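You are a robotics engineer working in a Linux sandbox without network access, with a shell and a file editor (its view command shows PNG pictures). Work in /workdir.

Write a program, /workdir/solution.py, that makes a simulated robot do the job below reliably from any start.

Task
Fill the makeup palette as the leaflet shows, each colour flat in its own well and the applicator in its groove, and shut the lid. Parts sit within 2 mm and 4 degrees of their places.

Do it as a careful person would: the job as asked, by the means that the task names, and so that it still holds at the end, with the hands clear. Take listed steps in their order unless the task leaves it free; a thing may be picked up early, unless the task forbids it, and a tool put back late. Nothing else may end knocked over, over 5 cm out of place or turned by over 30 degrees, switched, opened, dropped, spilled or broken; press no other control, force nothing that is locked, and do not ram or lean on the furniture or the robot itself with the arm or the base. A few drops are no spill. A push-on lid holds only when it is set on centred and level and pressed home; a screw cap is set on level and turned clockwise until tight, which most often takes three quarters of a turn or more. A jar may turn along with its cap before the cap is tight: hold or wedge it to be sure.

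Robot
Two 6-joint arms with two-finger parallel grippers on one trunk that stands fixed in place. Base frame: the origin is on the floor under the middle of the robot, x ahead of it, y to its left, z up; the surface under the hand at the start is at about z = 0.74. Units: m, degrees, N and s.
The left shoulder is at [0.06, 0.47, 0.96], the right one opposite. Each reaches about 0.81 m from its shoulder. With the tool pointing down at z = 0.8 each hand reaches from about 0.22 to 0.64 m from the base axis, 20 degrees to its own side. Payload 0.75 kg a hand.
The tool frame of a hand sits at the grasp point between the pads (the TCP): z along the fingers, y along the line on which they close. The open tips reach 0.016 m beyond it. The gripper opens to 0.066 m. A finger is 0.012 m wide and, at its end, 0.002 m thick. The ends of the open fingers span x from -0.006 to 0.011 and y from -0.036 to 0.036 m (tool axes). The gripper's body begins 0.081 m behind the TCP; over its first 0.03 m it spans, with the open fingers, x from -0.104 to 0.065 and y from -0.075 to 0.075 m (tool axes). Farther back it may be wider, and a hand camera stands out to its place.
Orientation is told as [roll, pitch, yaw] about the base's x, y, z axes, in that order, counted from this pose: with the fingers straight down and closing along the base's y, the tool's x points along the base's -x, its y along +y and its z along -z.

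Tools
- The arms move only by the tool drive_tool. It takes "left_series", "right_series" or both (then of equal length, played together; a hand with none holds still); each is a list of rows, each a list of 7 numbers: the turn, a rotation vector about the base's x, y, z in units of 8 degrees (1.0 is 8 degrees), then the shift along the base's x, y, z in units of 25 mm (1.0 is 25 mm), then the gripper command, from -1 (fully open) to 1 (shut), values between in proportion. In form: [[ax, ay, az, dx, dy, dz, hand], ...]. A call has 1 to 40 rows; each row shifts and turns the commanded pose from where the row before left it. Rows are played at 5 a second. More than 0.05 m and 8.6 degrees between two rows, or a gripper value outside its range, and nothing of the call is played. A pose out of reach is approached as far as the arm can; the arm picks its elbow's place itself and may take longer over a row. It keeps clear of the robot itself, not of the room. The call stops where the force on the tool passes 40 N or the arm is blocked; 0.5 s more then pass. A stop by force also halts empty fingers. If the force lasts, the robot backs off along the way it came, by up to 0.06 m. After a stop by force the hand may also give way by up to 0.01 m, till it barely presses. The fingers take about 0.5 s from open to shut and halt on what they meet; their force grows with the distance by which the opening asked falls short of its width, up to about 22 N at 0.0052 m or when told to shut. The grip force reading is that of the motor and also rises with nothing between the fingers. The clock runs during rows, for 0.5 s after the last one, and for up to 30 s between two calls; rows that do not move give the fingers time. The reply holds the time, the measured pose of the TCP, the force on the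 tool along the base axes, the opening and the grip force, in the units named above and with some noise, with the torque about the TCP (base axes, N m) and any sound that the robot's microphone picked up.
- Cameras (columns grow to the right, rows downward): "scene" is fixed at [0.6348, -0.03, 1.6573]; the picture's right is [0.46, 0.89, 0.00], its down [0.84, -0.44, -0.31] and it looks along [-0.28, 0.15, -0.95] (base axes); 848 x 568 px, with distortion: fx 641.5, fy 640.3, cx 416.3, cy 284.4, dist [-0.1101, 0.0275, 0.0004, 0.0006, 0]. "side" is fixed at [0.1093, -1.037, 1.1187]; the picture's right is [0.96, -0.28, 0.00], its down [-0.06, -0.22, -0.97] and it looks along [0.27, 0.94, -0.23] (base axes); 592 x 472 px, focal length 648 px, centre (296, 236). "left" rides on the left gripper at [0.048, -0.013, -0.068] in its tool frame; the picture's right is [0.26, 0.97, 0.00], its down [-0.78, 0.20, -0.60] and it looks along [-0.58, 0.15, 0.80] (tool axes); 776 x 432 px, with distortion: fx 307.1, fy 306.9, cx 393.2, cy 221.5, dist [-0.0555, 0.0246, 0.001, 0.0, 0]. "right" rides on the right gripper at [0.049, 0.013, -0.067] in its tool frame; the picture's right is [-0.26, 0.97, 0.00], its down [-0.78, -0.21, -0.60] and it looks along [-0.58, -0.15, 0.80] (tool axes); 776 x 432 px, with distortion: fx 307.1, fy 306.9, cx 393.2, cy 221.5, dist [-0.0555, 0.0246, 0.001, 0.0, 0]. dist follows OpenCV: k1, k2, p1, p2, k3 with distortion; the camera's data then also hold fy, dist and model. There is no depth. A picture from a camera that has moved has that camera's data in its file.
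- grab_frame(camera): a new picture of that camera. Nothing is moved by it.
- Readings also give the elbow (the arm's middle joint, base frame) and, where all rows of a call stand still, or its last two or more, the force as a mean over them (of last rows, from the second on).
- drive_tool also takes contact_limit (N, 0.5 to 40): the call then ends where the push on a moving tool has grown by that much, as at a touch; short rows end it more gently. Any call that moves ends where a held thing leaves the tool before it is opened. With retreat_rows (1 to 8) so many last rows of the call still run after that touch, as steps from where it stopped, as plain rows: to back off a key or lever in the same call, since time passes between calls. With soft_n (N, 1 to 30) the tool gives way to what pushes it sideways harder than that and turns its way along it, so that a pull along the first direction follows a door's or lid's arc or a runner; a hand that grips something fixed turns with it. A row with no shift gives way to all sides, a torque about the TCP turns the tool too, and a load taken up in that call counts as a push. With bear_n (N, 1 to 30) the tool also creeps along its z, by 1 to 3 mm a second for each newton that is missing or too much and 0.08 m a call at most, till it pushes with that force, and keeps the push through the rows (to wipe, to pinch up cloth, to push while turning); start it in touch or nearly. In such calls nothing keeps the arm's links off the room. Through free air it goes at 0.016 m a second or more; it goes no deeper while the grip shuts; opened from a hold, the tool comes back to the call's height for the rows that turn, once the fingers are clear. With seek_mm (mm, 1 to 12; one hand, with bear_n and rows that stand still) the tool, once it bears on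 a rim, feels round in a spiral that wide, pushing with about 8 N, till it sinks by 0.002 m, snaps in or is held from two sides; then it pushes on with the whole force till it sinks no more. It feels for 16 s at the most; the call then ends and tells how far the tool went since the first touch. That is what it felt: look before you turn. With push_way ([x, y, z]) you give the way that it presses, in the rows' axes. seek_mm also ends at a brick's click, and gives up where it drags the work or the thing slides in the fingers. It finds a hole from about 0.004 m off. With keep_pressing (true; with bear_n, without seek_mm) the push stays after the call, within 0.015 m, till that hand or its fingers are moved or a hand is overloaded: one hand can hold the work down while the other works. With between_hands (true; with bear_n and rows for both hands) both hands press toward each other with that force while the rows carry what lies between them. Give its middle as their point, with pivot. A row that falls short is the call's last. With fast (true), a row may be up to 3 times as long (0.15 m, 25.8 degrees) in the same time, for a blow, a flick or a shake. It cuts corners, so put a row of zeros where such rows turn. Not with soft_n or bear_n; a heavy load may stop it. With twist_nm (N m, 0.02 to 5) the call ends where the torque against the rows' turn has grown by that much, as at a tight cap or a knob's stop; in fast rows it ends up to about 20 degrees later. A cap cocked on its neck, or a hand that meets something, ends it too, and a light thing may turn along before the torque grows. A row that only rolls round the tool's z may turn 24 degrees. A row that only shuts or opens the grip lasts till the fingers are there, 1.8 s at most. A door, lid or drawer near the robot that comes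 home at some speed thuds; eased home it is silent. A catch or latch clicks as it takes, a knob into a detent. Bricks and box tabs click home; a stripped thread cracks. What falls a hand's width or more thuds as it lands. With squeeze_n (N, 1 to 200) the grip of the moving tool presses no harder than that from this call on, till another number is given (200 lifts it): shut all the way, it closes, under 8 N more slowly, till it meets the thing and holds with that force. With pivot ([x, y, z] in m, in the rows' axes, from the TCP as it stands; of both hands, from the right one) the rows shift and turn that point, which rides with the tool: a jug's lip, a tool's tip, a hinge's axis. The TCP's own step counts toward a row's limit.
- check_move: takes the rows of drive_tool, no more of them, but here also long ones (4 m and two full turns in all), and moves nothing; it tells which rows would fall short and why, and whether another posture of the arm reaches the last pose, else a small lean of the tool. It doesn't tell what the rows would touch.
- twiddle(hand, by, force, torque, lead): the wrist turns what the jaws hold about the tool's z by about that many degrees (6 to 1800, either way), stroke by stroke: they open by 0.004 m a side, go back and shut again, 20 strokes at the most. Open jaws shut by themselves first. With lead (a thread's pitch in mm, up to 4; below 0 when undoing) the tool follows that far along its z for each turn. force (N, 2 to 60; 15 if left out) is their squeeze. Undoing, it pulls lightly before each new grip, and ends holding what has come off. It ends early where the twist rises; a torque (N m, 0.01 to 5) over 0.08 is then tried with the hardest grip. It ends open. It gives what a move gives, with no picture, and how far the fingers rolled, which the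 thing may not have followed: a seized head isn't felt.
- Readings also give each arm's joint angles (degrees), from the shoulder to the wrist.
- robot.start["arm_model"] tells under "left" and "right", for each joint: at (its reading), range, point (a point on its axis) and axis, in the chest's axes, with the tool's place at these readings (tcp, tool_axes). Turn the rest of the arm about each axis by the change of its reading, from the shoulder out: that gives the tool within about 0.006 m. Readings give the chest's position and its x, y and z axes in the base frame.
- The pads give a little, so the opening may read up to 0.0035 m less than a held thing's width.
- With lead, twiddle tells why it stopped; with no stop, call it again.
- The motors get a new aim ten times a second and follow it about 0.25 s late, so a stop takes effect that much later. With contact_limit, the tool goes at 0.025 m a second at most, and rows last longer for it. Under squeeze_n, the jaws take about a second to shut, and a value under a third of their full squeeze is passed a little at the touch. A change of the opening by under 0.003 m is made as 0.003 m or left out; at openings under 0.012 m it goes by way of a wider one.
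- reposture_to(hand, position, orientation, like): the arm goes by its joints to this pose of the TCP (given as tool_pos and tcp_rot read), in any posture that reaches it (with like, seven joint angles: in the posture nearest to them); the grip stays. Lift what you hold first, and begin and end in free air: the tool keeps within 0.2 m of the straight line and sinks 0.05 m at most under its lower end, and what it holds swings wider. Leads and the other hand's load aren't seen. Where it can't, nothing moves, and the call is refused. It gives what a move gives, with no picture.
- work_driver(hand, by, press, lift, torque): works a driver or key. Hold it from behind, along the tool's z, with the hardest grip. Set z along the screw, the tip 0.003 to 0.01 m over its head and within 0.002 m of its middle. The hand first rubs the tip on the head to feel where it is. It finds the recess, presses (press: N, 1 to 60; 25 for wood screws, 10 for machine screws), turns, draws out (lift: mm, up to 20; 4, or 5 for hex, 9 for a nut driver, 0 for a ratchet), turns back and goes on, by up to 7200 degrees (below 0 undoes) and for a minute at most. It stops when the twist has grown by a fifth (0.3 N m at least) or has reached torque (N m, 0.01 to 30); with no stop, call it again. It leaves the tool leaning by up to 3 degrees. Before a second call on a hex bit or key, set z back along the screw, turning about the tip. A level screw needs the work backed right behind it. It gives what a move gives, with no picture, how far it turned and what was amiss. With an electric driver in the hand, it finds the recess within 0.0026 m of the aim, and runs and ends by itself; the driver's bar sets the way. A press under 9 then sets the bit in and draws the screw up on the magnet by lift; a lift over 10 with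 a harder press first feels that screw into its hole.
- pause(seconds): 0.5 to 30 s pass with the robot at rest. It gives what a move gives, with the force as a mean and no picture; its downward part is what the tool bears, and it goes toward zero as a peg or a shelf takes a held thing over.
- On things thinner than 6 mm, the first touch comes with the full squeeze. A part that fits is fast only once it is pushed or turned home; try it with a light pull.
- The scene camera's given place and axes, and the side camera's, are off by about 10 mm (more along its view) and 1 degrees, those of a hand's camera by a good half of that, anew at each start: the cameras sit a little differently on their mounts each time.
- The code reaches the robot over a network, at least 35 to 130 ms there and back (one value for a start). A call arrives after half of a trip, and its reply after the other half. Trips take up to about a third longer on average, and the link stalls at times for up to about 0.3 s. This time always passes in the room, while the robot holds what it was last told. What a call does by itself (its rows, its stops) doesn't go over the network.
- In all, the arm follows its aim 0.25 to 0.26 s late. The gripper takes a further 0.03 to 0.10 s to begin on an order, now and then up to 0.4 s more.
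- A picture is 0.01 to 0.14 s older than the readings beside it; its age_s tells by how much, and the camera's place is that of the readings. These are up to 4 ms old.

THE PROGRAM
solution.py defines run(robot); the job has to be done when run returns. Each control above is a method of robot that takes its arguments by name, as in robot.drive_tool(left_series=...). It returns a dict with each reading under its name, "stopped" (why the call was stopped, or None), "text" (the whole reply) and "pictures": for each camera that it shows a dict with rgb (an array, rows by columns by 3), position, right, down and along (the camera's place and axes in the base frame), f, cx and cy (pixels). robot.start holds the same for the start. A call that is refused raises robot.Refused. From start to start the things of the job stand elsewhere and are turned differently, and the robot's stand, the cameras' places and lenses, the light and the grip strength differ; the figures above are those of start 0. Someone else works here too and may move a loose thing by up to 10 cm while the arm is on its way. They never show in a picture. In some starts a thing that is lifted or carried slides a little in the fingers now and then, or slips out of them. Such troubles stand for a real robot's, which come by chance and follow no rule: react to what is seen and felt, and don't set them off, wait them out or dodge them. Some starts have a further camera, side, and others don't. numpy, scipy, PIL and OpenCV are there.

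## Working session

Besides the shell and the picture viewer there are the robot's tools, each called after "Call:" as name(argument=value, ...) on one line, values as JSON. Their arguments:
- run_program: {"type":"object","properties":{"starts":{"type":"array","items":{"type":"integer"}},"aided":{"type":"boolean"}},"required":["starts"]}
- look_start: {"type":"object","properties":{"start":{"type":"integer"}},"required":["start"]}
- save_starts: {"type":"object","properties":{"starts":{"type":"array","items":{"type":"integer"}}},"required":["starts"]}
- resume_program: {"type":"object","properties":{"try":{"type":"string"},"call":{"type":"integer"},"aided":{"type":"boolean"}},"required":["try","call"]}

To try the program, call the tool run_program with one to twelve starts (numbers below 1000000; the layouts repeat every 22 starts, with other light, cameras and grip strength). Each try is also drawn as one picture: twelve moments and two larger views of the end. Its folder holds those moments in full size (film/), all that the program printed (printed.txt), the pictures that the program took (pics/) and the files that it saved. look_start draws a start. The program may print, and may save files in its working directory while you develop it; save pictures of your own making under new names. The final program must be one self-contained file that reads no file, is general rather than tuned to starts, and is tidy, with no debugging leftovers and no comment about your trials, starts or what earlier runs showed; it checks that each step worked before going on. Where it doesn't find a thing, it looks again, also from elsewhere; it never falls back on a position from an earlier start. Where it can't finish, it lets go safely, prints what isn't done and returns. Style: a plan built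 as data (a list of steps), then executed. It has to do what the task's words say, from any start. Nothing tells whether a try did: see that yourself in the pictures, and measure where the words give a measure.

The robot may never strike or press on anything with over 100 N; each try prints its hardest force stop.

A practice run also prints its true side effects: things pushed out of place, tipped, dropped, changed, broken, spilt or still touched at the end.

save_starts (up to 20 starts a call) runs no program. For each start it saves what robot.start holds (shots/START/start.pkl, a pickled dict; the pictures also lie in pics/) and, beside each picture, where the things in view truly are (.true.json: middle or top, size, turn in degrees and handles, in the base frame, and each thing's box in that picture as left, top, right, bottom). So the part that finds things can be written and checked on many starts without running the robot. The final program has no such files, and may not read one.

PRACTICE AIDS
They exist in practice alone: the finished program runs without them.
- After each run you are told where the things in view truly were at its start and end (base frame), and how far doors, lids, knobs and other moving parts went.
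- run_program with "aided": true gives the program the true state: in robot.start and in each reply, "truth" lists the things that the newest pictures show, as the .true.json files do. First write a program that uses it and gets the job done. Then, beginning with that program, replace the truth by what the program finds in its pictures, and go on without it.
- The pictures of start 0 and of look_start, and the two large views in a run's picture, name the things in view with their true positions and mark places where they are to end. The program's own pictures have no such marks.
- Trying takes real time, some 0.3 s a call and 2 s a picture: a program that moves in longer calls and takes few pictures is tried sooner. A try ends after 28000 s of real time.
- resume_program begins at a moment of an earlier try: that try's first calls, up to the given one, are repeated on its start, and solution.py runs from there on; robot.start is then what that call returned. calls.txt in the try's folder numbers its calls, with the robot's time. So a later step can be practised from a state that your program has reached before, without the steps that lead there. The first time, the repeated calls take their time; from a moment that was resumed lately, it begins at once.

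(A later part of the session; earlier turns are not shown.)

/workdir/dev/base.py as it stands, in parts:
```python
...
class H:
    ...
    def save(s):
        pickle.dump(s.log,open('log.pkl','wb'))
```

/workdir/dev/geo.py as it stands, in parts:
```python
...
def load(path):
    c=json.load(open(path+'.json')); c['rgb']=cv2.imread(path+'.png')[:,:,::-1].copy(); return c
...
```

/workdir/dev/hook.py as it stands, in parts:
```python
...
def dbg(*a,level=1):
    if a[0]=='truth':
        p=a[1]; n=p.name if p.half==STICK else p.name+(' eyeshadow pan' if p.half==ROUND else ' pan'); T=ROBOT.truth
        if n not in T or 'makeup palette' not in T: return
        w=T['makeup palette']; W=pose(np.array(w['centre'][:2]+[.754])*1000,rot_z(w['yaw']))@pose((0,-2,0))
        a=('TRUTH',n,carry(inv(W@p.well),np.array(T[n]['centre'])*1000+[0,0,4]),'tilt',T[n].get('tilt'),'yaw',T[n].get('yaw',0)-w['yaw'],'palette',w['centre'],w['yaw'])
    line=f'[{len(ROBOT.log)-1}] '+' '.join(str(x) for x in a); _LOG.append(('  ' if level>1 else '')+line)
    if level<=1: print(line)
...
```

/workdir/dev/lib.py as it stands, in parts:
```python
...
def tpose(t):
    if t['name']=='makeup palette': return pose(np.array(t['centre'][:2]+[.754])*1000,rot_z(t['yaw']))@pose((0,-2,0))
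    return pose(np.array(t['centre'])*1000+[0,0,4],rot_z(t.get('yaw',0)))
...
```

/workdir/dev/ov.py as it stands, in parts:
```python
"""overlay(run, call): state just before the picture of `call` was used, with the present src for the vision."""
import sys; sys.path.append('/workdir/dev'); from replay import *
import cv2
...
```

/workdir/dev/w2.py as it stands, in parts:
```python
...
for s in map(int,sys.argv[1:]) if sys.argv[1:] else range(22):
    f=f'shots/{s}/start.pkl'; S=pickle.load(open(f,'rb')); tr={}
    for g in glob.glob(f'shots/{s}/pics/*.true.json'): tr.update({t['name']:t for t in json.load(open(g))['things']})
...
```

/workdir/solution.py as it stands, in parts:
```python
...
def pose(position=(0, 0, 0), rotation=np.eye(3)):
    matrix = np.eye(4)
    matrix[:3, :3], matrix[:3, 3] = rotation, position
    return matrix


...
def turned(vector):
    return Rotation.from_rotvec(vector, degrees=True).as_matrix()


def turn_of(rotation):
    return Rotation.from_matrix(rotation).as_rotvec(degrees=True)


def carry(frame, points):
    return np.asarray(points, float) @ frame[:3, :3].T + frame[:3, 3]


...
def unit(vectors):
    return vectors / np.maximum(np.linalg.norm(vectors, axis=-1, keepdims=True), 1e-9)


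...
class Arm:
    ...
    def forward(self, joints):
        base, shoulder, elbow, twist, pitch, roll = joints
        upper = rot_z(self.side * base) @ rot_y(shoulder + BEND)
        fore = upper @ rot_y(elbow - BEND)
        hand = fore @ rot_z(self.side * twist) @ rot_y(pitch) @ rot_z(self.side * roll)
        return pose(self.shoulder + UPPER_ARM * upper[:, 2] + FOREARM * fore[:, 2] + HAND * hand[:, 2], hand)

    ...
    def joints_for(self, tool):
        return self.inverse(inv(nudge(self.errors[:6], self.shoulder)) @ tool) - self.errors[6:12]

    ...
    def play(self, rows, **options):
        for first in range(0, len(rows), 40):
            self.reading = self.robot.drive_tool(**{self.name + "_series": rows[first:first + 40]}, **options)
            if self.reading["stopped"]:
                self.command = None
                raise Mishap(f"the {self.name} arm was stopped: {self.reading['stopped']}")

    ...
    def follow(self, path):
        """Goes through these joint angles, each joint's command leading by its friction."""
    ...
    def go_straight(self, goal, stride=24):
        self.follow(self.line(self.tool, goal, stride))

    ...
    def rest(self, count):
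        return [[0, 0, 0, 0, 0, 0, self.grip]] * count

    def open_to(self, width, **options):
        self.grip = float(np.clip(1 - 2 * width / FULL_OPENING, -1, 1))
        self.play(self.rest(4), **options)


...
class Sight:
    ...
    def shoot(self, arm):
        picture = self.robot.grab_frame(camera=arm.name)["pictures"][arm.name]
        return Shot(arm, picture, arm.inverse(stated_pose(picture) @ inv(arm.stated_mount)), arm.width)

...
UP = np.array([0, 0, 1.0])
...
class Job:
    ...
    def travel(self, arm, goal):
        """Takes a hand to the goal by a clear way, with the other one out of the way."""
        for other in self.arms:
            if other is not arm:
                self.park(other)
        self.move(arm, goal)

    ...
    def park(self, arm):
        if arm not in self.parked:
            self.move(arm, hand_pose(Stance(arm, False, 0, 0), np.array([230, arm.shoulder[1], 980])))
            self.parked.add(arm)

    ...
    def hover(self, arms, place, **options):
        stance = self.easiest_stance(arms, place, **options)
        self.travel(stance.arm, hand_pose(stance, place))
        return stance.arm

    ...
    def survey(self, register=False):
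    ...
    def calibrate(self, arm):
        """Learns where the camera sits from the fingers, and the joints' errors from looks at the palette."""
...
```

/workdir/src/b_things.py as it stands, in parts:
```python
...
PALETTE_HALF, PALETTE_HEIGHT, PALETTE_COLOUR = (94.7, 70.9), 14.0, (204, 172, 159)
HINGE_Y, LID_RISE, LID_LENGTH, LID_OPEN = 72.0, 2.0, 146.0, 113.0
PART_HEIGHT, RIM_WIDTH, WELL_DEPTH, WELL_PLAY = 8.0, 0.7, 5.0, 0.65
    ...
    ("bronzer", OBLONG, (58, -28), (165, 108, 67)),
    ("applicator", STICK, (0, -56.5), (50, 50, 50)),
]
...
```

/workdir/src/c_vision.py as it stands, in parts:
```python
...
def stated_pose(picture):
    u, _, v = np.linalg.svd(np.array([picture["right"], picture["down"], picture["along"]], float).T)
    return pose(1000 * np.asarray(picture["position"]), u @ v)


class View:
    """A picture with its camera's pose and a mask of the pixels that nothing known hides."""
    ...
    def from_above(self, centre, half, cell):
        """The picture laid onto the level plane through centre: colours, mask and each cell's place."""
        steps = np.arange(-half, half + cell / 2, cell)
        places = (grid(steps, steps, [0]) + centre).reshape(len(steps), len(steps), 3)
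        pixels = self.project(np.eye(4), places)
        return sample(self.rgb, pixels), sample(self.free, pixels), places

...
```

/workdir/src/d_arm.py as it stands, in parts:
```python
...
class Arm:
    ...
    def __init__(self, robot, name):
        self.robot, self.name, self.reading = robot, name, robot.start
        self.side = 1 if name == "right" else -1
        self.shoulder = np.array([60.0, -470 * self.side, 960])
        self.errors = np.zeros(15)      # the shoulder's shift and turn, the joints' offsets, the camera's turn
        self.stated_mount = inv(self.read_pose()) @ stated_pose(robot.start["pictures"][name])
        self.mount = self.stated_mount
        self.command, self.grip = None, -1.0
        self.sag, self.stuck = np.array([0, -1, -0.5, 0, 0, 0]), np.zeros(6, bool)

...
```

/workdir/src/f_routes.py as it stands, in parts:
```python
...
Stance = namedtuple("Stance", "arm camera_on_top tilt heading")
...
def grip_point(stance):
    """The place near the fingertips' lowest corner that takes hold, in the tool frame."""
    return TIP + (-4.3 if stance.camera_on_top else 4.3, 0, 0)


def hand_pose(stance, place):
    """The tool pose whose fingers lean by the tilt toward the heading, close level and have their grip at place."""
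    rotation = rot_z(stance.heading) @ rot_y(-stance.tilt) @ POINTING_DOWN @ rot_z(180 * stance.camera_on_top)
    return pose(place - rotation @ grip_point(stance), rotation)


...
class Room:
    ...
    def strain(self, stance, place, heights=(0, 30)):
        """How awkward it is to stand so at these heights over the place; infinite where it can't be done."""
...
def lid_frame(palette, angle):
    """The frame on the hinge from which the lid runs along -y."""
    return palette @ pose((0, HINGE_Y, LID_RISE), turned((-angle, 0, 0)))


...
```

```bash
cd /workdir; cat > /tmp/x.py <<'E'
import sys; sys.path.append('/workdir/dev'); from lib import *
ims=[]
for s in range(22):
    st=pickle.load(open(f'shots/{s}/start.pkl','rb')); p=st['pictures']['scene']; v=View(p,stated_pose(p))
    rgb,free,pl=v.from_above(np.array([480,20,745.]),380,2.0)
    im=np.clip(rgb[::-1,::-1,::-1]*1.1,0,255).astype(np.uint8)[50:-40].copy()
    T={t['name']:t for t in json.load(open(f'shots/{s}/pics/000_scene.true.json'))['things']}
    w=T['makeup palette']; print(s,w['centre'][:2],w['yaw'],[(k[:4],T[k]['centre'][:2],T[k]['yaw']) for k in T if 'board' in k or k=='applicator'])
    cv2.putText(im,str(s),(5,25),0,.9,(0,255,0),2); ims.append(im)
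ims+= [ims[0]*0]*2
cv2.imwrite('/tmp/a.png',np.vstack([np.hstack(ims[i:i+4]) for i in range(0,24,4)]))
E
python3 /tmp/x.py
```

```text
0 [0.458, -0.007] -91.0 [('appl', [0.465, -0.235], 0.0), ('blus', [0.465, -0.195], -90.0)]
1 [0.512, -0.095] -82.0 [('appl', [0.527, -0.334], 2.0), ('eyes', [0.542, 0.118], -92.0), ('blus', [0.526, -0.294], -88.0)]
2 [0.456, 0.009] -97.0 [('appl', [0.465, -0.235], 0.0), ('blus', [0.465, -0.195], -90.0)]
3 [0.507, -0.055] -95.0 [('appl', [0.53, -0.282], 1.0), ('blus', [0.529, -0.242], -89.0)]
4 [0.478, -0.127] -171.0 [('appl', [0.467, -0.372], 2.0), ('eyes', [0.465, 0.065], -90.0)]
5 [0.487, -0.051] -95.0 [('appl', [0.515, -0.285], 0.0), ('blus', [0.515, -0.245], -90.0)]
6 [0.465, -0.099] -97.0 [('appl', [0.473, -0.335], 2.0), ('eyes', [0.483, 0.115], -91.0)]
7 [0.503, -0.092] -97.0 [('appl', [0.528, -0.327], 5.0), ('eyes', [0.515, 0.115], -90.0)]
8 [0.505, 0.041] -97.0 [('appl', [0.515, -0.185], 0.0), ('eyes', [0.515, 0.265], -90.0), ('blus', [0.515, -0.145], -90.0)]
9 [0.492, -0.046] -87.0 [('appl', [0.515, -0.285], 0.0), ('blus', [0.515, -0.245], -90.0)]
10 [0.453, -0.036] 175.0 [('appl', [0.467, -0.279], -1.0), ('eyes', [0.465, 0.165], -90.0)]
11 [0.511, -0.005] -96.0 [('appl', [0.515, -0.235], 0.0), ('eyes', [0.515, 0.215], -90.0)]
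12 [0.463, 0.033] -89.0 [('appl', [0.465, -0.185], 0.0), ('eyes', [0.478, 0.264], -96.0), ('blus', [0.465, -0.145], -90.0)]
13 [0.492, -0.038] -96.0 [('appl', [0.515, -0.285], 0.0), ('blus', [0.515, -0.245], -90.0)]
14 [0.513, -0.009] -94.0 [('appl', [0.515, -0.235], 0.0), ('eyes', [0.54, 0.215], -90.0)]
15 [0.536, 0.007] 79.0 [('appl', [0.527, -0.229], 2.0), ('eyes', [0.515, 0.215], -90.0)]
16 [0.449, -0.112] -93.0 [('appl', [0.465, -0.335], 0.0), ('eyes', [0.465, 0.116], -88.0)]
17 [0.439, -0.1] -104.0 [('appl', [0.465, -0.335], 0.0), ('blus', [0.465, -0.295], -90.0)]
18 [0.446, -0.162] -88.0 [('appl', [0.465, -0.385], 0.0), ('eyes', [0.483, 0.066], -87.0)]
19 [0.499, 0.045] -85.0 [('appl', [0.525, -0.179], -2.0), ('eyes', [0.53, 0.258], -94.0)]
20 [0.488, -0.111] -91.0 [('appl', [0.515, -0.335], 0.0), ('eyes', [0.515, 0.115], -90.0)]
21 [0.443, -0.038] -94.0 [('appl', [0.465, -0.285], 0.0), ('eyes', [0.465, 0.165], -90.0)]
```

View /tmp/a.png

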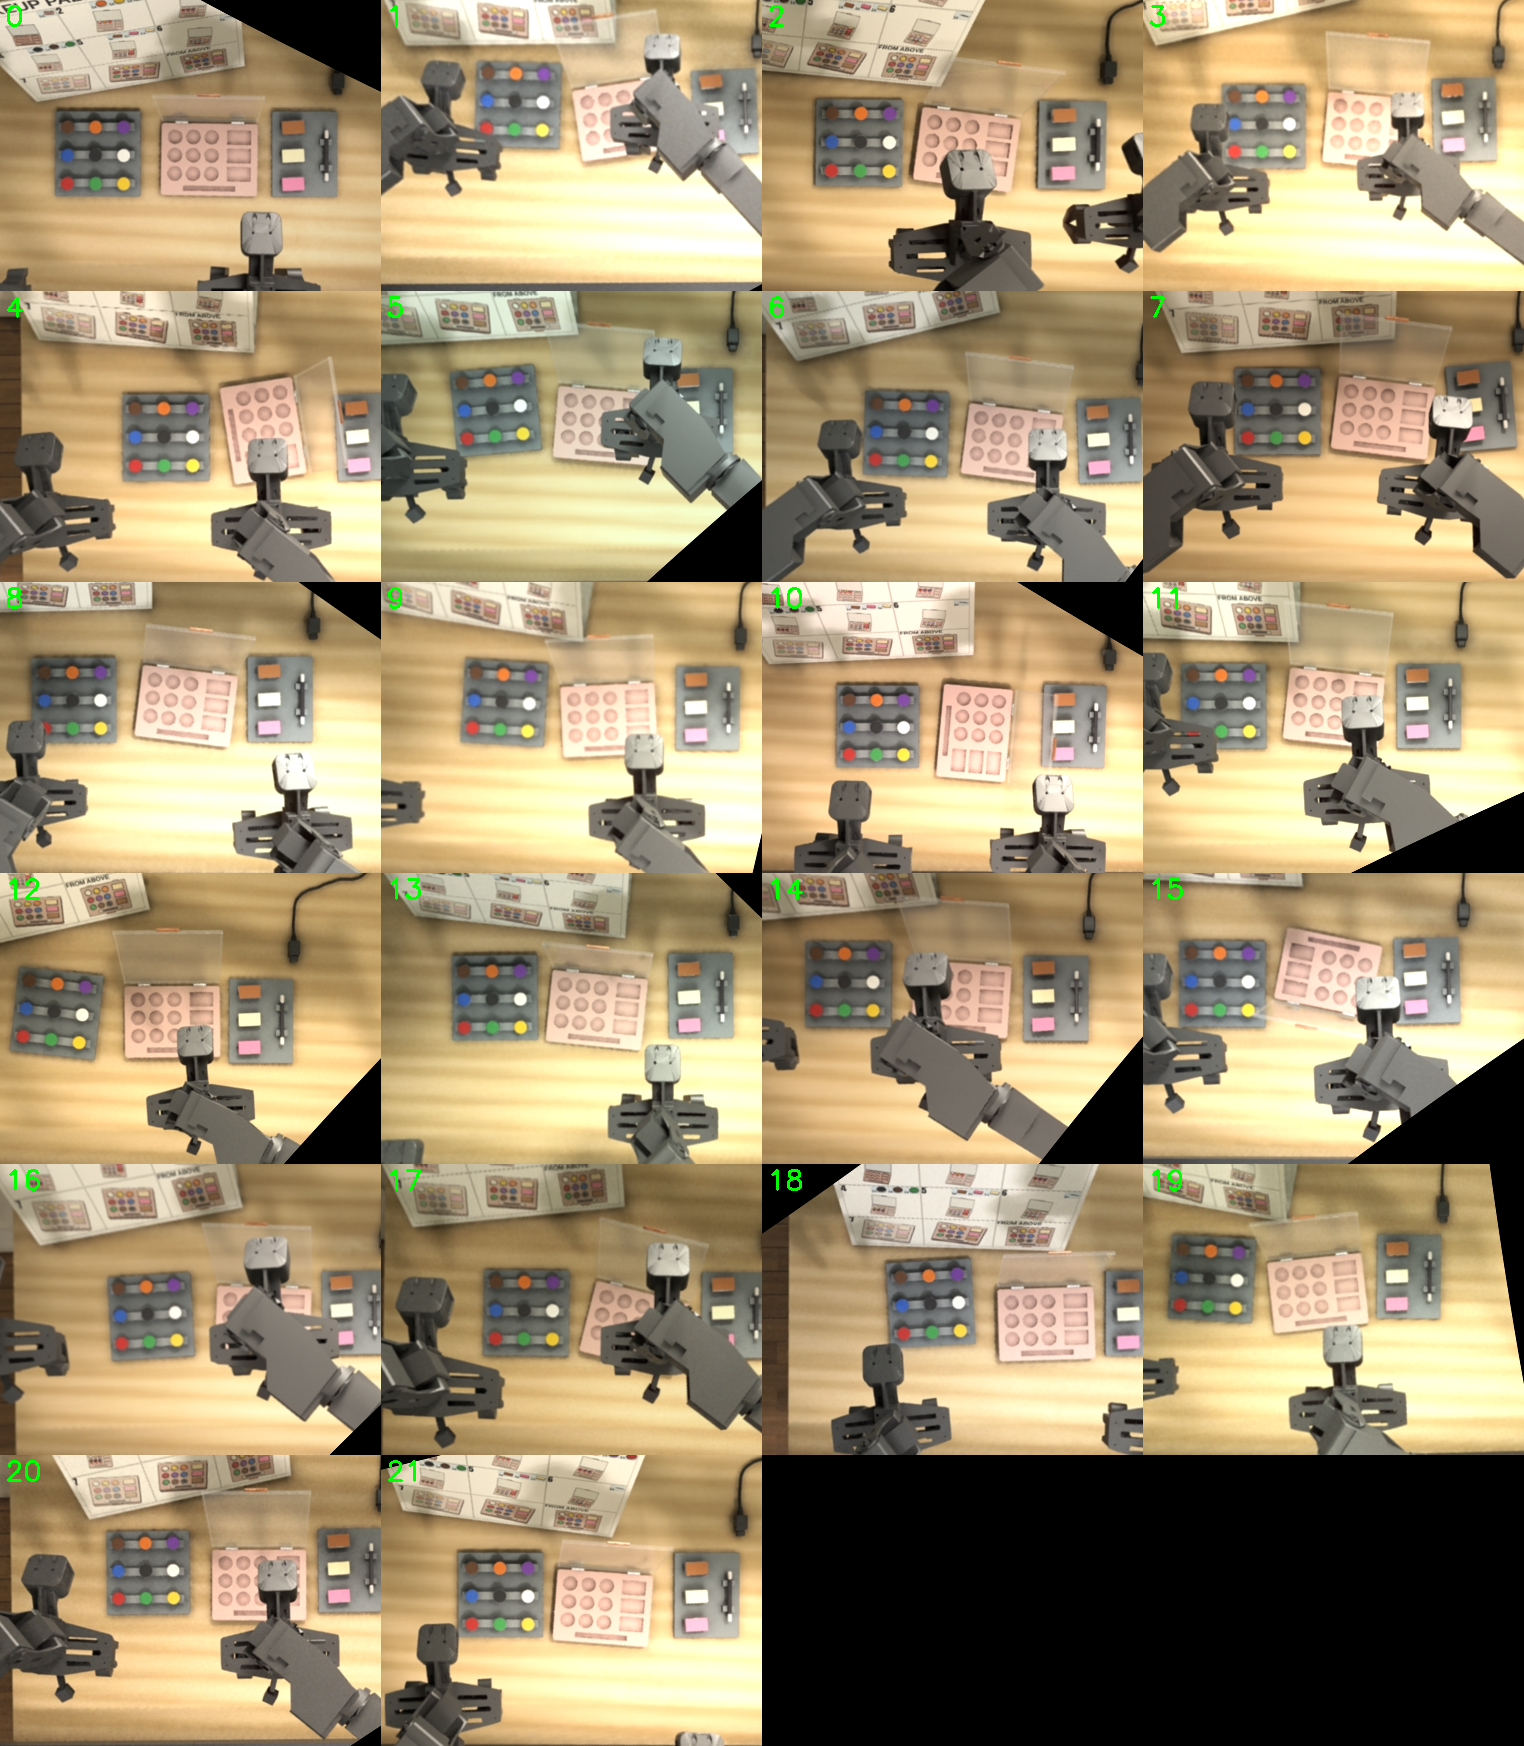

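```bash
cd /workdir; python3 - <<'E'
p='src/b_things.py'; s=open(p).read()
s=s.replace("HINGE_Y, LID_RISE, LID_LENGTH, LID_OPEN = 72.0, 2.0, 146.0, 113.0","HINGE_Y, LID_RISE, LID_LENGTH, LID_OPEN = 72.0, 5.0, 146.0, 113.0")
open(p,'w').write(s)
p='src/f_routes.py'; s=open(p).read()
s=s.replace('''    """The frame on the hinge from which the lid runs along -y."""
    return palette @ pose((0, HINGE_Y, LID_RISE), turned((-angle, 0, 0)))''','''    """The frame at the lid's hinged edge: the lid runs along -y and its outer face looks along z."""
    return palette @ pose((0, HINGE_Y, 0), turned((-angle, 0, 0))) @ pose((0, 0, LID_RISE))''')
open(p,'w').write(s)
E
cat > dev/e10.py <<'E'


def lidnow(): 
    t=ROBOT.truth; return t['palette lid'].get('now'), t['makeup palette']['centre'], t['makeup palette']['yaw']
def run(robot):
    job=Job(robot); job.survey()
    arm=job.arms[1]; job.calibrate(arm)
    # body map
    for tilt,heading in ((34,0),(34,40),(18,0),(34,-30)):
      for y in (80,0,-80,-160,-260):
        st=Stance(arm,True,tilt,heading); first=arm.forward(arm.joints_for(hand_pose(st,np.array([440,y,765.]))))
        turn=turn_of(first[:3,:3]@arm.command[:3,:3].T); shift=first[:3,3]-arm.command[:3,3]
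        rows=[[*(turn/8),*(shift/25),-1]]+[[0,0,0,-.4,0,0,-1]]*22
        try: t=robot.check_move(right_series=rows)['text']
        except robot.Refused as e: t=str(e)
        dbg('MAP',tilt,heading,y,t[:330].replace('\n',' | '))
    P=job.sight.palette; job.room.back=np.inf
    def spot(angle,u,r,off): return carry(lid_frame(P,angle),(u,-r,off))
    best=None
    for top,tilt,heading,u in product((True,False),(10,18,26,34,40),range(0,360,15),(-60,-30,0,30,60)):
        st=Stance(arm,top,tilt,heading); z=hand_pose(st,UP)[:3,2]; n=lid_frame(P,113)[:3,2]
        c=(n@z/.35)**2+(u/100)**2+3*(u<30)
        job.room.lid=None
        for ang in (118,90,60,30,0): c+=job.room.strain(st,spot(ang,u,128,8),[0])/3
        if best is None or c<best[0]: best=(c,st,u,n@z)
    c,st,u,nz=best; dbg('lid stance',c,st[1:],u,nz)
    z=hand_pose(st,UP)[:3,2]; n=lid_frame(P,113)[:3,2]
    behind=spot(113,u,146,0)+16*unit(n-(n@z)*z)+22*z
    arm.open_to(0)
    job.travel(arm,hand_pose(st,behind-55*z)); job.sight.shoot(arm)
    arm.go_straight(hand_pose(st,behind),10); job.sight.shoot(arm); dbg('behind',lidnow())
    angs=np.arange(112,-1,-4)
    for chunk in np.array_split(angs,7):
        arm.follow([arm.joints_for(hand_pose(st,spot(a,u,128,3))) for a in chunk]); dbg('arc',chunk[-1],lidnow(),carry(inv(P),carry(arm.tool,grip_point(st))))
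        robot.pause(seconds=1.0); dbg('   then',lidnow())
        job.sight.shoot(arm)
    for k in range(6):
        arm.play([[0,0,0,0,0,-.16,1]]+arm.rest(3)); dbg('press',k,lidnow(),carry(inv(P),carry(arm.tool,grip_point(st))),arm.reading['text'][-200:].replace('\n','|') if k==0 else '')
    arm.command=None
    arm.go_straight(pose(40*UP)@arm.tool); dbg('up',lidnow()); arm.open_to(66); job.sight.shoot(arm)
    job.hover([arm],carry(P,(0,-110,40)),tilts=[34]); job.sight.shoot(arm)
    job.park(arm); robot.grab_frame(camera='scene'); dbg(ROBOT.truth['palette lid'])
E
cat src/[a-z]_*.py dev/e10.py dev/hook.py > solution.py
```

```text
(no output)
```

Call:
run_program(starts=[0,8], aided=true)

```text
start 0: the program ran to its end; ended at 105 s after 78 calls; force stops 0; side effects: none; picture: runs/013_start0/film.png
truly, at the start (base frame, m): makeup palette middle [0.458, -0.007, 0.748], turned -91.0 degrees; white eyeshadow pan middle [0.465, 0.16, 0.76], turned -90.0 degrees; yellow eyeshadow pan middle [0.41, 0.16, 0.76], turned -90.0 degrees; orange eyeshadow pan middle [0.52, 0.215, 0.76], turned -90.0 degrees; red eyeshadow pan middle [0.41, 0.27, 0.76], turned -90.0 degrees; purple eyeshadow pan middle [0.52, 0.16, 0.76], turned -90.0 degrees; blue eyeshadow pan middle [0.465, 0.27, 0.76], turned -90.0 degrees; green eyeshadow pan middle [0.41, 0.215, 0.76], turned -90.0 degrees; brown eyeshadow pan middle [0.52, 0.27, 0.76], turned -90.0 degrees; black eyeshadow pan middle [0.465, 0.215, 0.76], turned -90.0 degrees; highlighter pan middle [0.465, -0.17, 0.76], turned -87.0 degrees; blusher pan middle [0.41, -0.17, 0.76], turned -87.0 degrees; bronzer pan middle [0.52, -0.17, 0.76], turned -87.0 degrees; applicator middle [0.465,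 -0.235, 0.76], turned 0.0 degrees; palette lid middle [0.563, -0.008, 0.82], turned to 112.8 degrees (shut 0.0, open 115.0); blusher board middle [0.465, -0.195, 0.748], turned -90.0 degrees
truly, at the end (base frame, m): makeup palette middle [0.459, -0.006, 0.748], turned -91.0 degrees; white eyeshadow pan middle [0.465, 0.16, 0.76], turned -90.0 degrees; yellow eyeshadow pan middle [0.41, 0.16, 0.76], turned -90.0 degrees; orange eyeshadow pan middle [0.52, 0.215, 0.76], turned -90.0 degrees; red eyeshadow pan middle [0.41, 0.27, 0.76], turned -90.0 degrees; purple eyeshadow pan middle [0.52, 0.16, 0.76], turned -90.0 degrees; blue eyeshadow pan middle [0.465, 0.27, 0.76], turned -90.0 degrees; green eyeshadow pan middle [0.41, 0.215, 0.76], turned -90.0 degrees; brown eyeshadow pan middle [0.52, 0.27, 0.76], turned -90.0 degrees; black eyeshadow pan middle [0.465, 0.215, 0.76], turned -90.0 degrees; highlighter pan middle [0.465, -0.17, 0.76], turned -87.0 degrees; blusher pan middle [0.41, -0.17, 0.76], turned -87.0 degrees; bronzer pan middle [0.52, -0.17, 0.76], turned -87.0 degrees; applicator middle [0.465, -0.235, 0.76], turned 0.0 degrees; blue towel middle [0.326, -0.736, 0.745], its own corners [[0.32, -0.791, 0.748], [0.191, -0.905, 0.743], [0.433, -0.907, 0.743], [0.479, -0.609, 0.743]], 72% lying open; eyeshadow board middle [0.465, 0.215, 0.748], turned -90.0 degrees
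truly, parts that move: palette lid turns from 0 (shut) to 115 (open) degrees: 112.8 at the start, -0 to 112.8 on the way, -0 at the end
 is at the shoulder); short by 0.059 m and 73.0 degrees; no clear posture reaches the last pose from here)
[36] TEXT ["right hand would fall short: row 13, 14, 15, 16, 17, 18, 19, 20, 21, 22, 23 (row 13: the arm would meet the robot's body; short by 0.012 m and 0.0 degrees; no clear posture reaches the last pose from here)"]
[36] MAP 34 -30 -260 right hand would fall short: row 13, 14, 15, 16, 17, 18, 19, 20, 21, 22, 23 (row 13: the arm would meet the robot's body; short by 0.012 m and 0.0 degrees; no clear posture reaches the last pose from here)
[36] lid stance 2.072396733594704 (True, 40, 90) 60 0.29506480475010327
[42] behind (112.8, [0.458, -0.007, 0.748], -91.0)
[43] arc 96 (91.3, [0.458, -0.006, 0.748], -91.0) [ 55.74  93.43 134.91]
[44]    then (91.3, [0.458, -0.006, 0.748], -91.0)
[46] arc 80 (74.7, [0.458, -0.006, 0.748], -91.0) [ 60.48  58.96 122.72]
[47]    then (74.6, [0.458, -0.006, 0.748], -91.0)
[49] arc 64 (61.7, [0.458, -0.006, 0.748], -91.0) [ 60.36  23.94 118.04]
[50]    then (61.6, [0.458, -0.006, 0.748], -91.0)
[52] arc 48 (22.6, [0.458, -0.006, 0.748], -91.0) [ 59.2   -6.72 103.69]
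[53] TEXT ['heard: click']
[53]    then (-0.0, [0.458, -0.006, 0.748], -91.0)
[55] arc 32 (-0.0, [0.458, -0.006, 0.748], -91.0) [ 61.49 -30.89  74.87]
[56]    then (-0.0, [0.458, -0.006, 0.748], -91.0)
[58] arc 16 (-0.0, [0.458, -0.006, 0.748], -91.0) [ 59.37 -50.2   43.65]
[59]    then (-0.0, [0.458, -0.006, 0.748], -91.0)
[61] arc 0 (-0.0, [0.458, -0.006, 0.748], -91.0) [ 60.83 -54.43   9.41]
[62]    then (-0.0, [0.458, -0.006, 0.748], -91.0)
[64] press 0 (-0.0, [0.458, -0.006, 0.748], -91.0) [ 60.27 -54.11   9.3 ] -0.3198, 1.1561]|right joints allow a turn about the tool's z of: [100.0, -240.0]|chest position: [-0.0003, -0.0002, 0.96]|chest axes: [[1.0, 0.0, 0.0002], [0.0, 1.0, 0.0001], [-0.0002, -0.0001, 1.0]]
[65] press 1 (-0.0, [0.458, -0.006, 0.748], -91.0) [ 58.6  -52.99   9.21] 
[66] press 2 (-0.0, [0.458, -0.006, 0.748], -91.0) [ 57.32 -52.44   9.14] 
[67] press 3 (-0.0, [0.459, -0.006, 0.748], -91.0) [ 56.22 -51.99   9.11] 
[68] press 4 (-0.0, [0.459, -0.006, 0.748], -91.0) [ 55.36 -51.27   9.2 ] 
[69] press 5 (-0.0, [0.459, -0.006, 0.748], -91.0) [ 53.49 -49.96   9.13] 
[71] up (-0.0, [0.459, -0.006, 0.748], -91.0)
[78] {'name': 'palette lid', 'centre': [0.455, -0.006, 0.76], 'handles': [[0.382, -0.004, 0.759]], 'moves': 'turns', 'axis': [0.02, 1.0, 0.0], 'pivot': [0.529, -0.008, 0.754], 'now': -0.0, 'shut_open': [0.0, 115.0]}
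calls 79 cpu 6.7

start 8: the program ran to its end; ended at 121 s after 80 calls; force stops 0; side effects: none; picture: runs/013_start8/film.png
truly, at the start (base frame, m): makeup palette middle [0.505, 0.041, 0.748], turned -97.0 degrees; white eyeshadow pan middle [0.515, 0.21, 0.76], turned -90.0 degrees; yellow eyeshadow pan middle [0.46, 0.21, 0.76], turned -90.0 degrees; orange eyeshadow pan middle [0.57, 0.265, 0.76], turned -90.0 degrees; red eyeshadow pan middle [0.46, 0.32, 0.76], turned -90.0 degrees; purple eyeshadow pan middle [0.57, 0.21, 0.76], turned -90.0 degrees; blue eyeshadow pan middle [0.515, 0.32, 0.76], turned -90.0 degrees; green eyeshadow pan middle [0.46, 0.265, 0.76], turned -90.0 degrees; brown eyeshadow pan middle [0.57, 0.32, 0.76], turned -90.0 degrees; black eyeshadow pan middle [0.515, 0.265, 0.76], turned -90.0 degrees; highlighter pan middle [0.515, -0.12, 0.76], turned -87.0 degrees; blusher pan middle [0.46, -0.12, 0.76], turned -87.0 degrees; bronzer pan middle [0.57, -0.12, 0.76], turned -87.0 degrees; applicator middle [0.515, -0.185, 0.76], turned 0.0 degrees; eyeshadow board middle [0.515, 0.265, 0.748], turned -90.0 degrees; blusher board middle [0.515, -0.145, 0.748], turned -90.0 degrees
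truly, at the end (base frame, m): makeup palette middle [0.508, 0.043, 0.748], turned -100.0 degrees; white eyeshadow pan middle [0.515, 0.21, 0.76], turned -90.0 degrees; yellow eyeshadow pan middle [0.46, 0.21, 0.76], turned -90.0 degrees; orange eyeshadow pan middle [0.57, 0.265, 0.76], turned -90.0 degrees; red eyeshadow pan middle [0.46, 0.32, 0.76], turned -90.0 degrees; purple eyeshadow pan middle [0.57, 0.21, 0.76], turned -90.0 degrees; blue eyeshadow pan middle [0.515, 0.32, 0.76], turned -90.0 degrees; green eyeshadow pan middle [0.46, 0.265, 0.76], turned -90.0 degrees; brown eyeshadow pan middle [0.57, 0.32, 0.76], turned -90.0 degrees; black eyeshadow pan middle [0.515, 0.265, 0.76], turned -90.0 degrees; highlighter pan middle [0.515, -0.12, 0.76], turned -87.0 degrees; blusher pan middle [0.46, -0.12, 0.76], turned -87.0 degrees; bronzer pan middle [0.57, -0.12, 0.76], turned -87.0 degrees; applicator middle [0.515, -0.185, 0.76], turned 0.0 degrees; blue towel middle [0.376, -0.686, 0.745], its own corners [[0.37, -0.741, 0.748], [0.241, -0.855, 0.743], [0.483, -0.857, 0.743], [0.529, -0.559, 0.743]], 72% lying open; eyeshadow board middle [0.515, 0.265, 0.748], turned -90.0 degrees
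truly, parts that move: palette lid turns from 0 (shut) to 115 (open) degrees: 112.8 at the start, -0 to 112.8 on the way, -0 at the end
ow 1, 2, 3, 4, 5, 6, 7, 8, 9, 10, 11, 12, 13, 14, 15, 16, 17, 18, 19, 20, 21, 22, 23 (row 1: joint 6 at its end (1 is at the shoulder); short by 0.171 m and 74.0 degrees; no clear posture reaches the last pose from here)']
[37] MAP 34 -30 -260 right hand would fall short: row 1, 2, 3, 4, 5, 6, 7, 8, 9, 10, 11, 12, 13, 14, 15, 16, 17, 18, 19, 20, 21, 22, 23 (row 1: joint 6 at its end (1 is at the shoulder); short by 0.171 m and 74.0 degrees; no clear posture reaches the last pose from here)
[37] lid stance 6.181118600113959 (True, 40, 30) 60 0.7735142035492809
[44] behind (112.8, [0.505, 0.041, 0.748], -97.0)
[45] arc 96 (87.5, [0.508, 0.042, 0.748], -100.0) [ 60.83  96.26 134.2 ]
[46]    then (87.4, [0.508, 0.042, 0.748], -100.0)
[48] arc 80 (69.6, [0.508, 0.042, 0.748], -100.0) [ 59.51  55.75 125.48]
[49]    then (69.6, [0.508, 0.042, 0.748], -100.0)
[51] arc 64 (58.5, [0.508, 0.042, 0.748], -100.0) [ 61.87  23.35 117.64]
[52]    then (58.4, [0.508, 0.042, 0.748], -100.0)
[54] TEXT ["right joints allow a turn about the tool's z of: [310.0, -40.0]", 'heard: click']
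[54] arc 48 (-0.0, [0.508, 0.042, 0.748], -100.0) [60.64 -8.09 99.35]
[55]    then (-0.0, [0.508, 0.042, 0.748], -100.0)
[57] arc 32 (-0.0, [0.508, 0.042, 0.748], -100.0) [ 60.81 -32.75  74.71]
[58]    then (-0.0, [0.508, 0.042, 0.748], -100.0)
[60] arc 16 (-0.0, [0.508, 0.042, 0.748], -100.0) [ 59.93 -47.91  43.  ]
[61]    then (-0.0, [0.508, 0.042, 0.748], -100.0)
[63] arc 0 (-0.0, [0.508, 0.042, 0.748], -100.0) [ 58.69 -56.13   8.59]
[64]    then (-0.0, [0.508, 0.042, 0.748], -100.0)
[66] press 0 (-0.0, [0.508, 0.042, 0.748], -100.0) [ 56.68 -55.06   8.57] ow: [0.204, -0.264, 1.1341]|right joints allow a turn about the tool's z of: [270.0, -80.0]|chest position: [0.0001, 0.0, 0.9599]|chest axes: [[1.0, 0.0, 0.0001], [0.0, 1.0, 0.0], [-0.0001, 0.0, 1.0]]
[67] press 1 (-0.0, [0.508, 0.042, 0.748], -100.0) [ 55.67 -54.6    8.6 ] 
[68] press 2 (-0.0, [0.508, 0.042, 0.748], -100.0) [ 54.81 -54.16   8.63] 
[69] press 3 (-0.0, [0.508, 0.042, 0.748], -100.0) [ 54.01 -53.31   8.56] 
[70] press 4 (-0.0, [0.508, 0.042, 0.748], -100.0) [ 52.09 -52.05   8.22] 
[71] press 5 (-0.0, [0.508, 0.043, 0.748], -100.0) [ 50.92 -51.31   8.37] 
[73] up (-0.0, [0.508, 0.043, 0.748], -100.0)
[80] {'name': 'palette lid', 'centre': [0.505, 0.043, 0.76], 'handles': [[0.433, 0.056, 0.759]], 'moves': 'turns', 'axis': [0.17, 0.98, 0.0], 'pivot': [0.578, 0.03, 0.754], 'now': -0.0, 'shut_open': [0.0, 115.0]}
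calls 81 cpu 6.5
```

```bash
cd /workdir; for s in 0 8; do grep MAP runs/013_start$s/debug.txt | sed -E 's/right hand would fall short: row ([0-9]+)[0-9, ]*/first \1 /' | cut -c1-170; done; ls runs/013_start0/pics | grep png | tail -5; python3 - <<'E'
from PIL import Image
import glob
f=sorted(glob.glob('/workdir/runs/013_start0/pics/*.png'))
a=[Image.open(x).convert('RGB') for x in [f[-12],f[-11],f[-9],f[-4],f[-3],f[-2]]]
o=Image.new('RGB',(1552,432*3+400))
for i,x in enumerate(a): o.paste(x,(776*(i%2),432*(i//2)))
o.paste(Image.open(f[-1]).crop((230,260,510,460)).resize((560,400),Image.LANCZOS),(0,1296))
o.save('/tmp/a.png')
E
```

```text
[17] MAP 34 0 80 first 1 (row 1: joint 6 at its end (1 is at the shoulder); short by 0.052 m and 54.0 degrees; no clear posture reaches the last pose from here)
[18] MAP 34 0 0 first 1 (row 1: joint 6 at its end (1 is at the shoulder); short by 0.019 m and 50.0 degrees; no clear posture reaches the last pose from here; it does wi
[19] MAP 34 0 -80 first 1 (row 1: joint 6 at its end (1 is at the shoulder); short by 0.016 m and 46.0 degrees; no clear posture reaches the last pose from here; it does 
[20] MAP 34 0 -160 first 1 (row 1: joint 6 at its end (1 is at the shoulder); short by 0.043 m and 41.0 degrees; no clear posture reaches the last pose from here; it does
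[21] MAP 34 0 -260 first 1 (row 1: joint 4 at its end (1 is at the shoulder); short by 0.063 m and 34.0 degrees; no clear posture reaches the last pose from here)
[22] MAP 34 40 80 first 1 (row 1: joint 6 at its end (1 is at the shoulder); short by 0.023 m and 16.0 degrees; no clear posture reaches the last pose from here)
[23] MAP 34 40 0 first 1 (row 1: joint 6 at its end (1 is at the shoulder); short by 0.006 m and 11.0 degrees; no clear posture reaches the last pose from here)
[24] MAP 34 40 -80 first 1 (row 1: joint 6 at its end (1 is at the shoulder); short by 0.002 m and 5.0 degrees; no clear posture reaches the last pose from here)
[25] MAP 34 40 -160 first 14 (row 14: the arm would meet the robot's body; short by 0.005 m and 0.0 degrees; no clear posture reaches the last pose from here)
[26] MAP 34 40 -260 first 14 (row 14: joint 4 at its end (1 is at the shoulder); short by 0.011 m and 1.0 degrees; no clear posture reaches the last pose from here)
[27] MAP 18 0 80 first 1 (row 1: joint 6 at its end (1 is at the shoulder); short by 0.04 m and 52.0 degrees; no clear posture reaches the last pose from here; it does wi
[28] MAP 18 0 0 first 1 (row 1: joint 6 at its end (1 is at the shoulder); short by 0.017 m and 49.0 degrees; no clear posture reaches the last pose from here; it does wi
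[29] MAP 18 0 -80 first 1 (row 1: joint 6 at its end (1 is at the shoulder); short by 0.017 m and 43.0 degrees; no clear posture reaches the last pose from here; it does 
[30] MAP 18 0 -160 first 1 (row 1: joint 6 at its end (1 is at the shoulder); short by 0.041 m and 39.0 degrees; no clear posture reaches the last pose from here; it does
[31] MAP 18 0 -260 first 1 (row 1: joint 6 at its end (1 is at the shoulder); short by 0.057 m and 30.0 degrees; no clear posture reaches the last pose from here; it does
[32] MAP 34 -30 80 first 1 (row 1: joint 6 at its end (1 is at the shoulder); short by 0.036 m and 83.0 degrees; no clear posture reaches the last pose from here)
[33] MAP 34 -30 0 first 1 (row 1: joint 6 at its end (1 is at the shoulder); short by 0.025 m and 80.0 degrees; no clear posture reaches the last pose from here)
[34] MAP 34 -30 -80 first 1 (row 1: joint 6 at its end (1 is at the shoulder); short by 0.022 m and 76.0 degrees; no clear posture reaches the last pose from here)
[35] MAP 34 -30 -160 first 1 (row 1: joint 6 at its end (1 is at the shoulder); short by 0.059 m and 73.0 degrees; no clear posture reaches the last pose from here)
[36] MAP 34 -30 -260 first 13 (row 13: the arm would meet the robot's body; short by 0.012 m and 0.0 degrees; no clear posture reaches the last pose from here)
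[18] MAP 34 0 80 first 1 (row 1: joint 6 at its end (1 is at the shoulder); short by 0.057 m and 54.0 degrees; no clear posture reaches the last pose from here)
[19] MAP 34 0 0 first 1 (row 1: joint 6 at its end (1 is at the shoulder); short by 0.044 m and 52.0 degrees; no clear posture reaches the last pose from here)
[20] MAP 34 0 -80 first 1 (row 1: joint 6 at its end (1 is at the shoulder); short by 0.068 m and 50.0 degrees; no clear posture reaches the last pose from here)
[21] MAP 34 0 -160 first 1 (row 1: joint 6 at its end (1 is at the shoulder); short by 0.095 m and 47.0 degrees; no clear posture reaches the last pose from here)
[22] MAP 34 0 -260 first 1 (row 1: joint 6 at its end (1 is at the shoulder); short by 0.123 m and 40.0 degrees; no clear posture reaches the last pose from here)
[23] MAP 34 40 80 first 1 (row 1: joint 6 at its end (1 is at the shoulder); short by 0.028 m and 17.0 degrees; no clear posture reaches the last pose from here)
[24] MAP 34 40 0 first 1 (row 1: joint 6 at its end (1 is at the shoulder); short by 0.018 m and 14.0 degrees; no clear posture reaches the last pose from here)
[25] MAP 34 40 -80 first 1 (row 1: joint 6 at its end (1 is at the shoulder); short by 0.016 m and 8.0 degrees; no clear posture reaches the last pose from here)
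[26] MAP 34 40 -160 first 13 (row 13: the arm would meet the robot's body; short by 0.006 m and 0.0 degrees; no clear posture reaches the last pose from here)
[27] MAP 34 40 -260 first 13 (row 13: the arm would meet the robot's body; short by 0.005 m and 0.0 degrees; no clear posture reaches the last pose from here)
[28] MAP 18 0 80 first 1 (row 1: joint 6 at its end (1 is at the shoulder); short by 0.052 m and 54.0 degrees; no clear posture reaches the last pose from here; it does w
[29] MAP 18 0 0 first 1 (row 1: joint 6 at its end (1 is at the shoulder); short by 0.04 m and 52.0 degrees; no clear posture reaches the last pose from here; it does wit
[30] MAP 18 0 -80 first 1 (row 1: joint 6 at its end (1 is at the shoulder); short by 0.061 m and 49.0 degrees; no clear posture reaches the last pose from here; it does 
[31] MAP 18 0 -160 first 1 (row 1: joint 6 at its end (1 is at the shoulder); short by 0.091 m and 46.0 degrees; no clear posture reaches the last pose from here; it does
[32] MAP 18 0 -260 first 1 (row 1: joint 6 at its end (1 is at the shoulder); short by 0.114 m and 39.0 degrees; no clear posture reaches the last pose from here; it does
[33] MAP 34 -30 80 first 1 (row 1: joint 6 at its end (1 is at the shoulder); short by 0.064 m and 82.0 degrees; no clear posture reaches the last pose from here)
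[34] MAP 34 -30 0 first 1 (row 1: joint 6 at its end (1 is at the shoulder); short by 0.052 m and 82.0 degrees; no clear posture reaches the last pose from here)
[35] MAP 34 -30 -80 first 1 (row 1: joint 6 at its end (1 is at the shoulder); short by 0.079 m and 80.0 degrees; no clear posture reaches the last pose from here)
[36] MAP 34 -30 -160 first 1 (row 1: joint 6 at its end (1 is at the shoulder); short by 0.119 m and 78.0 degrees; no clear posture reaches the last pose from here)
[37] MAP 34 -30 -260 first 1 (row 1: joint 6 at its end (1 is at the shoulder); short by 0.171 m and 74.0 degrees; no clear posture reaches the last pose from here)
069_right.png
073_right.png
085_right.png
087_right.png
091_scene.png
```

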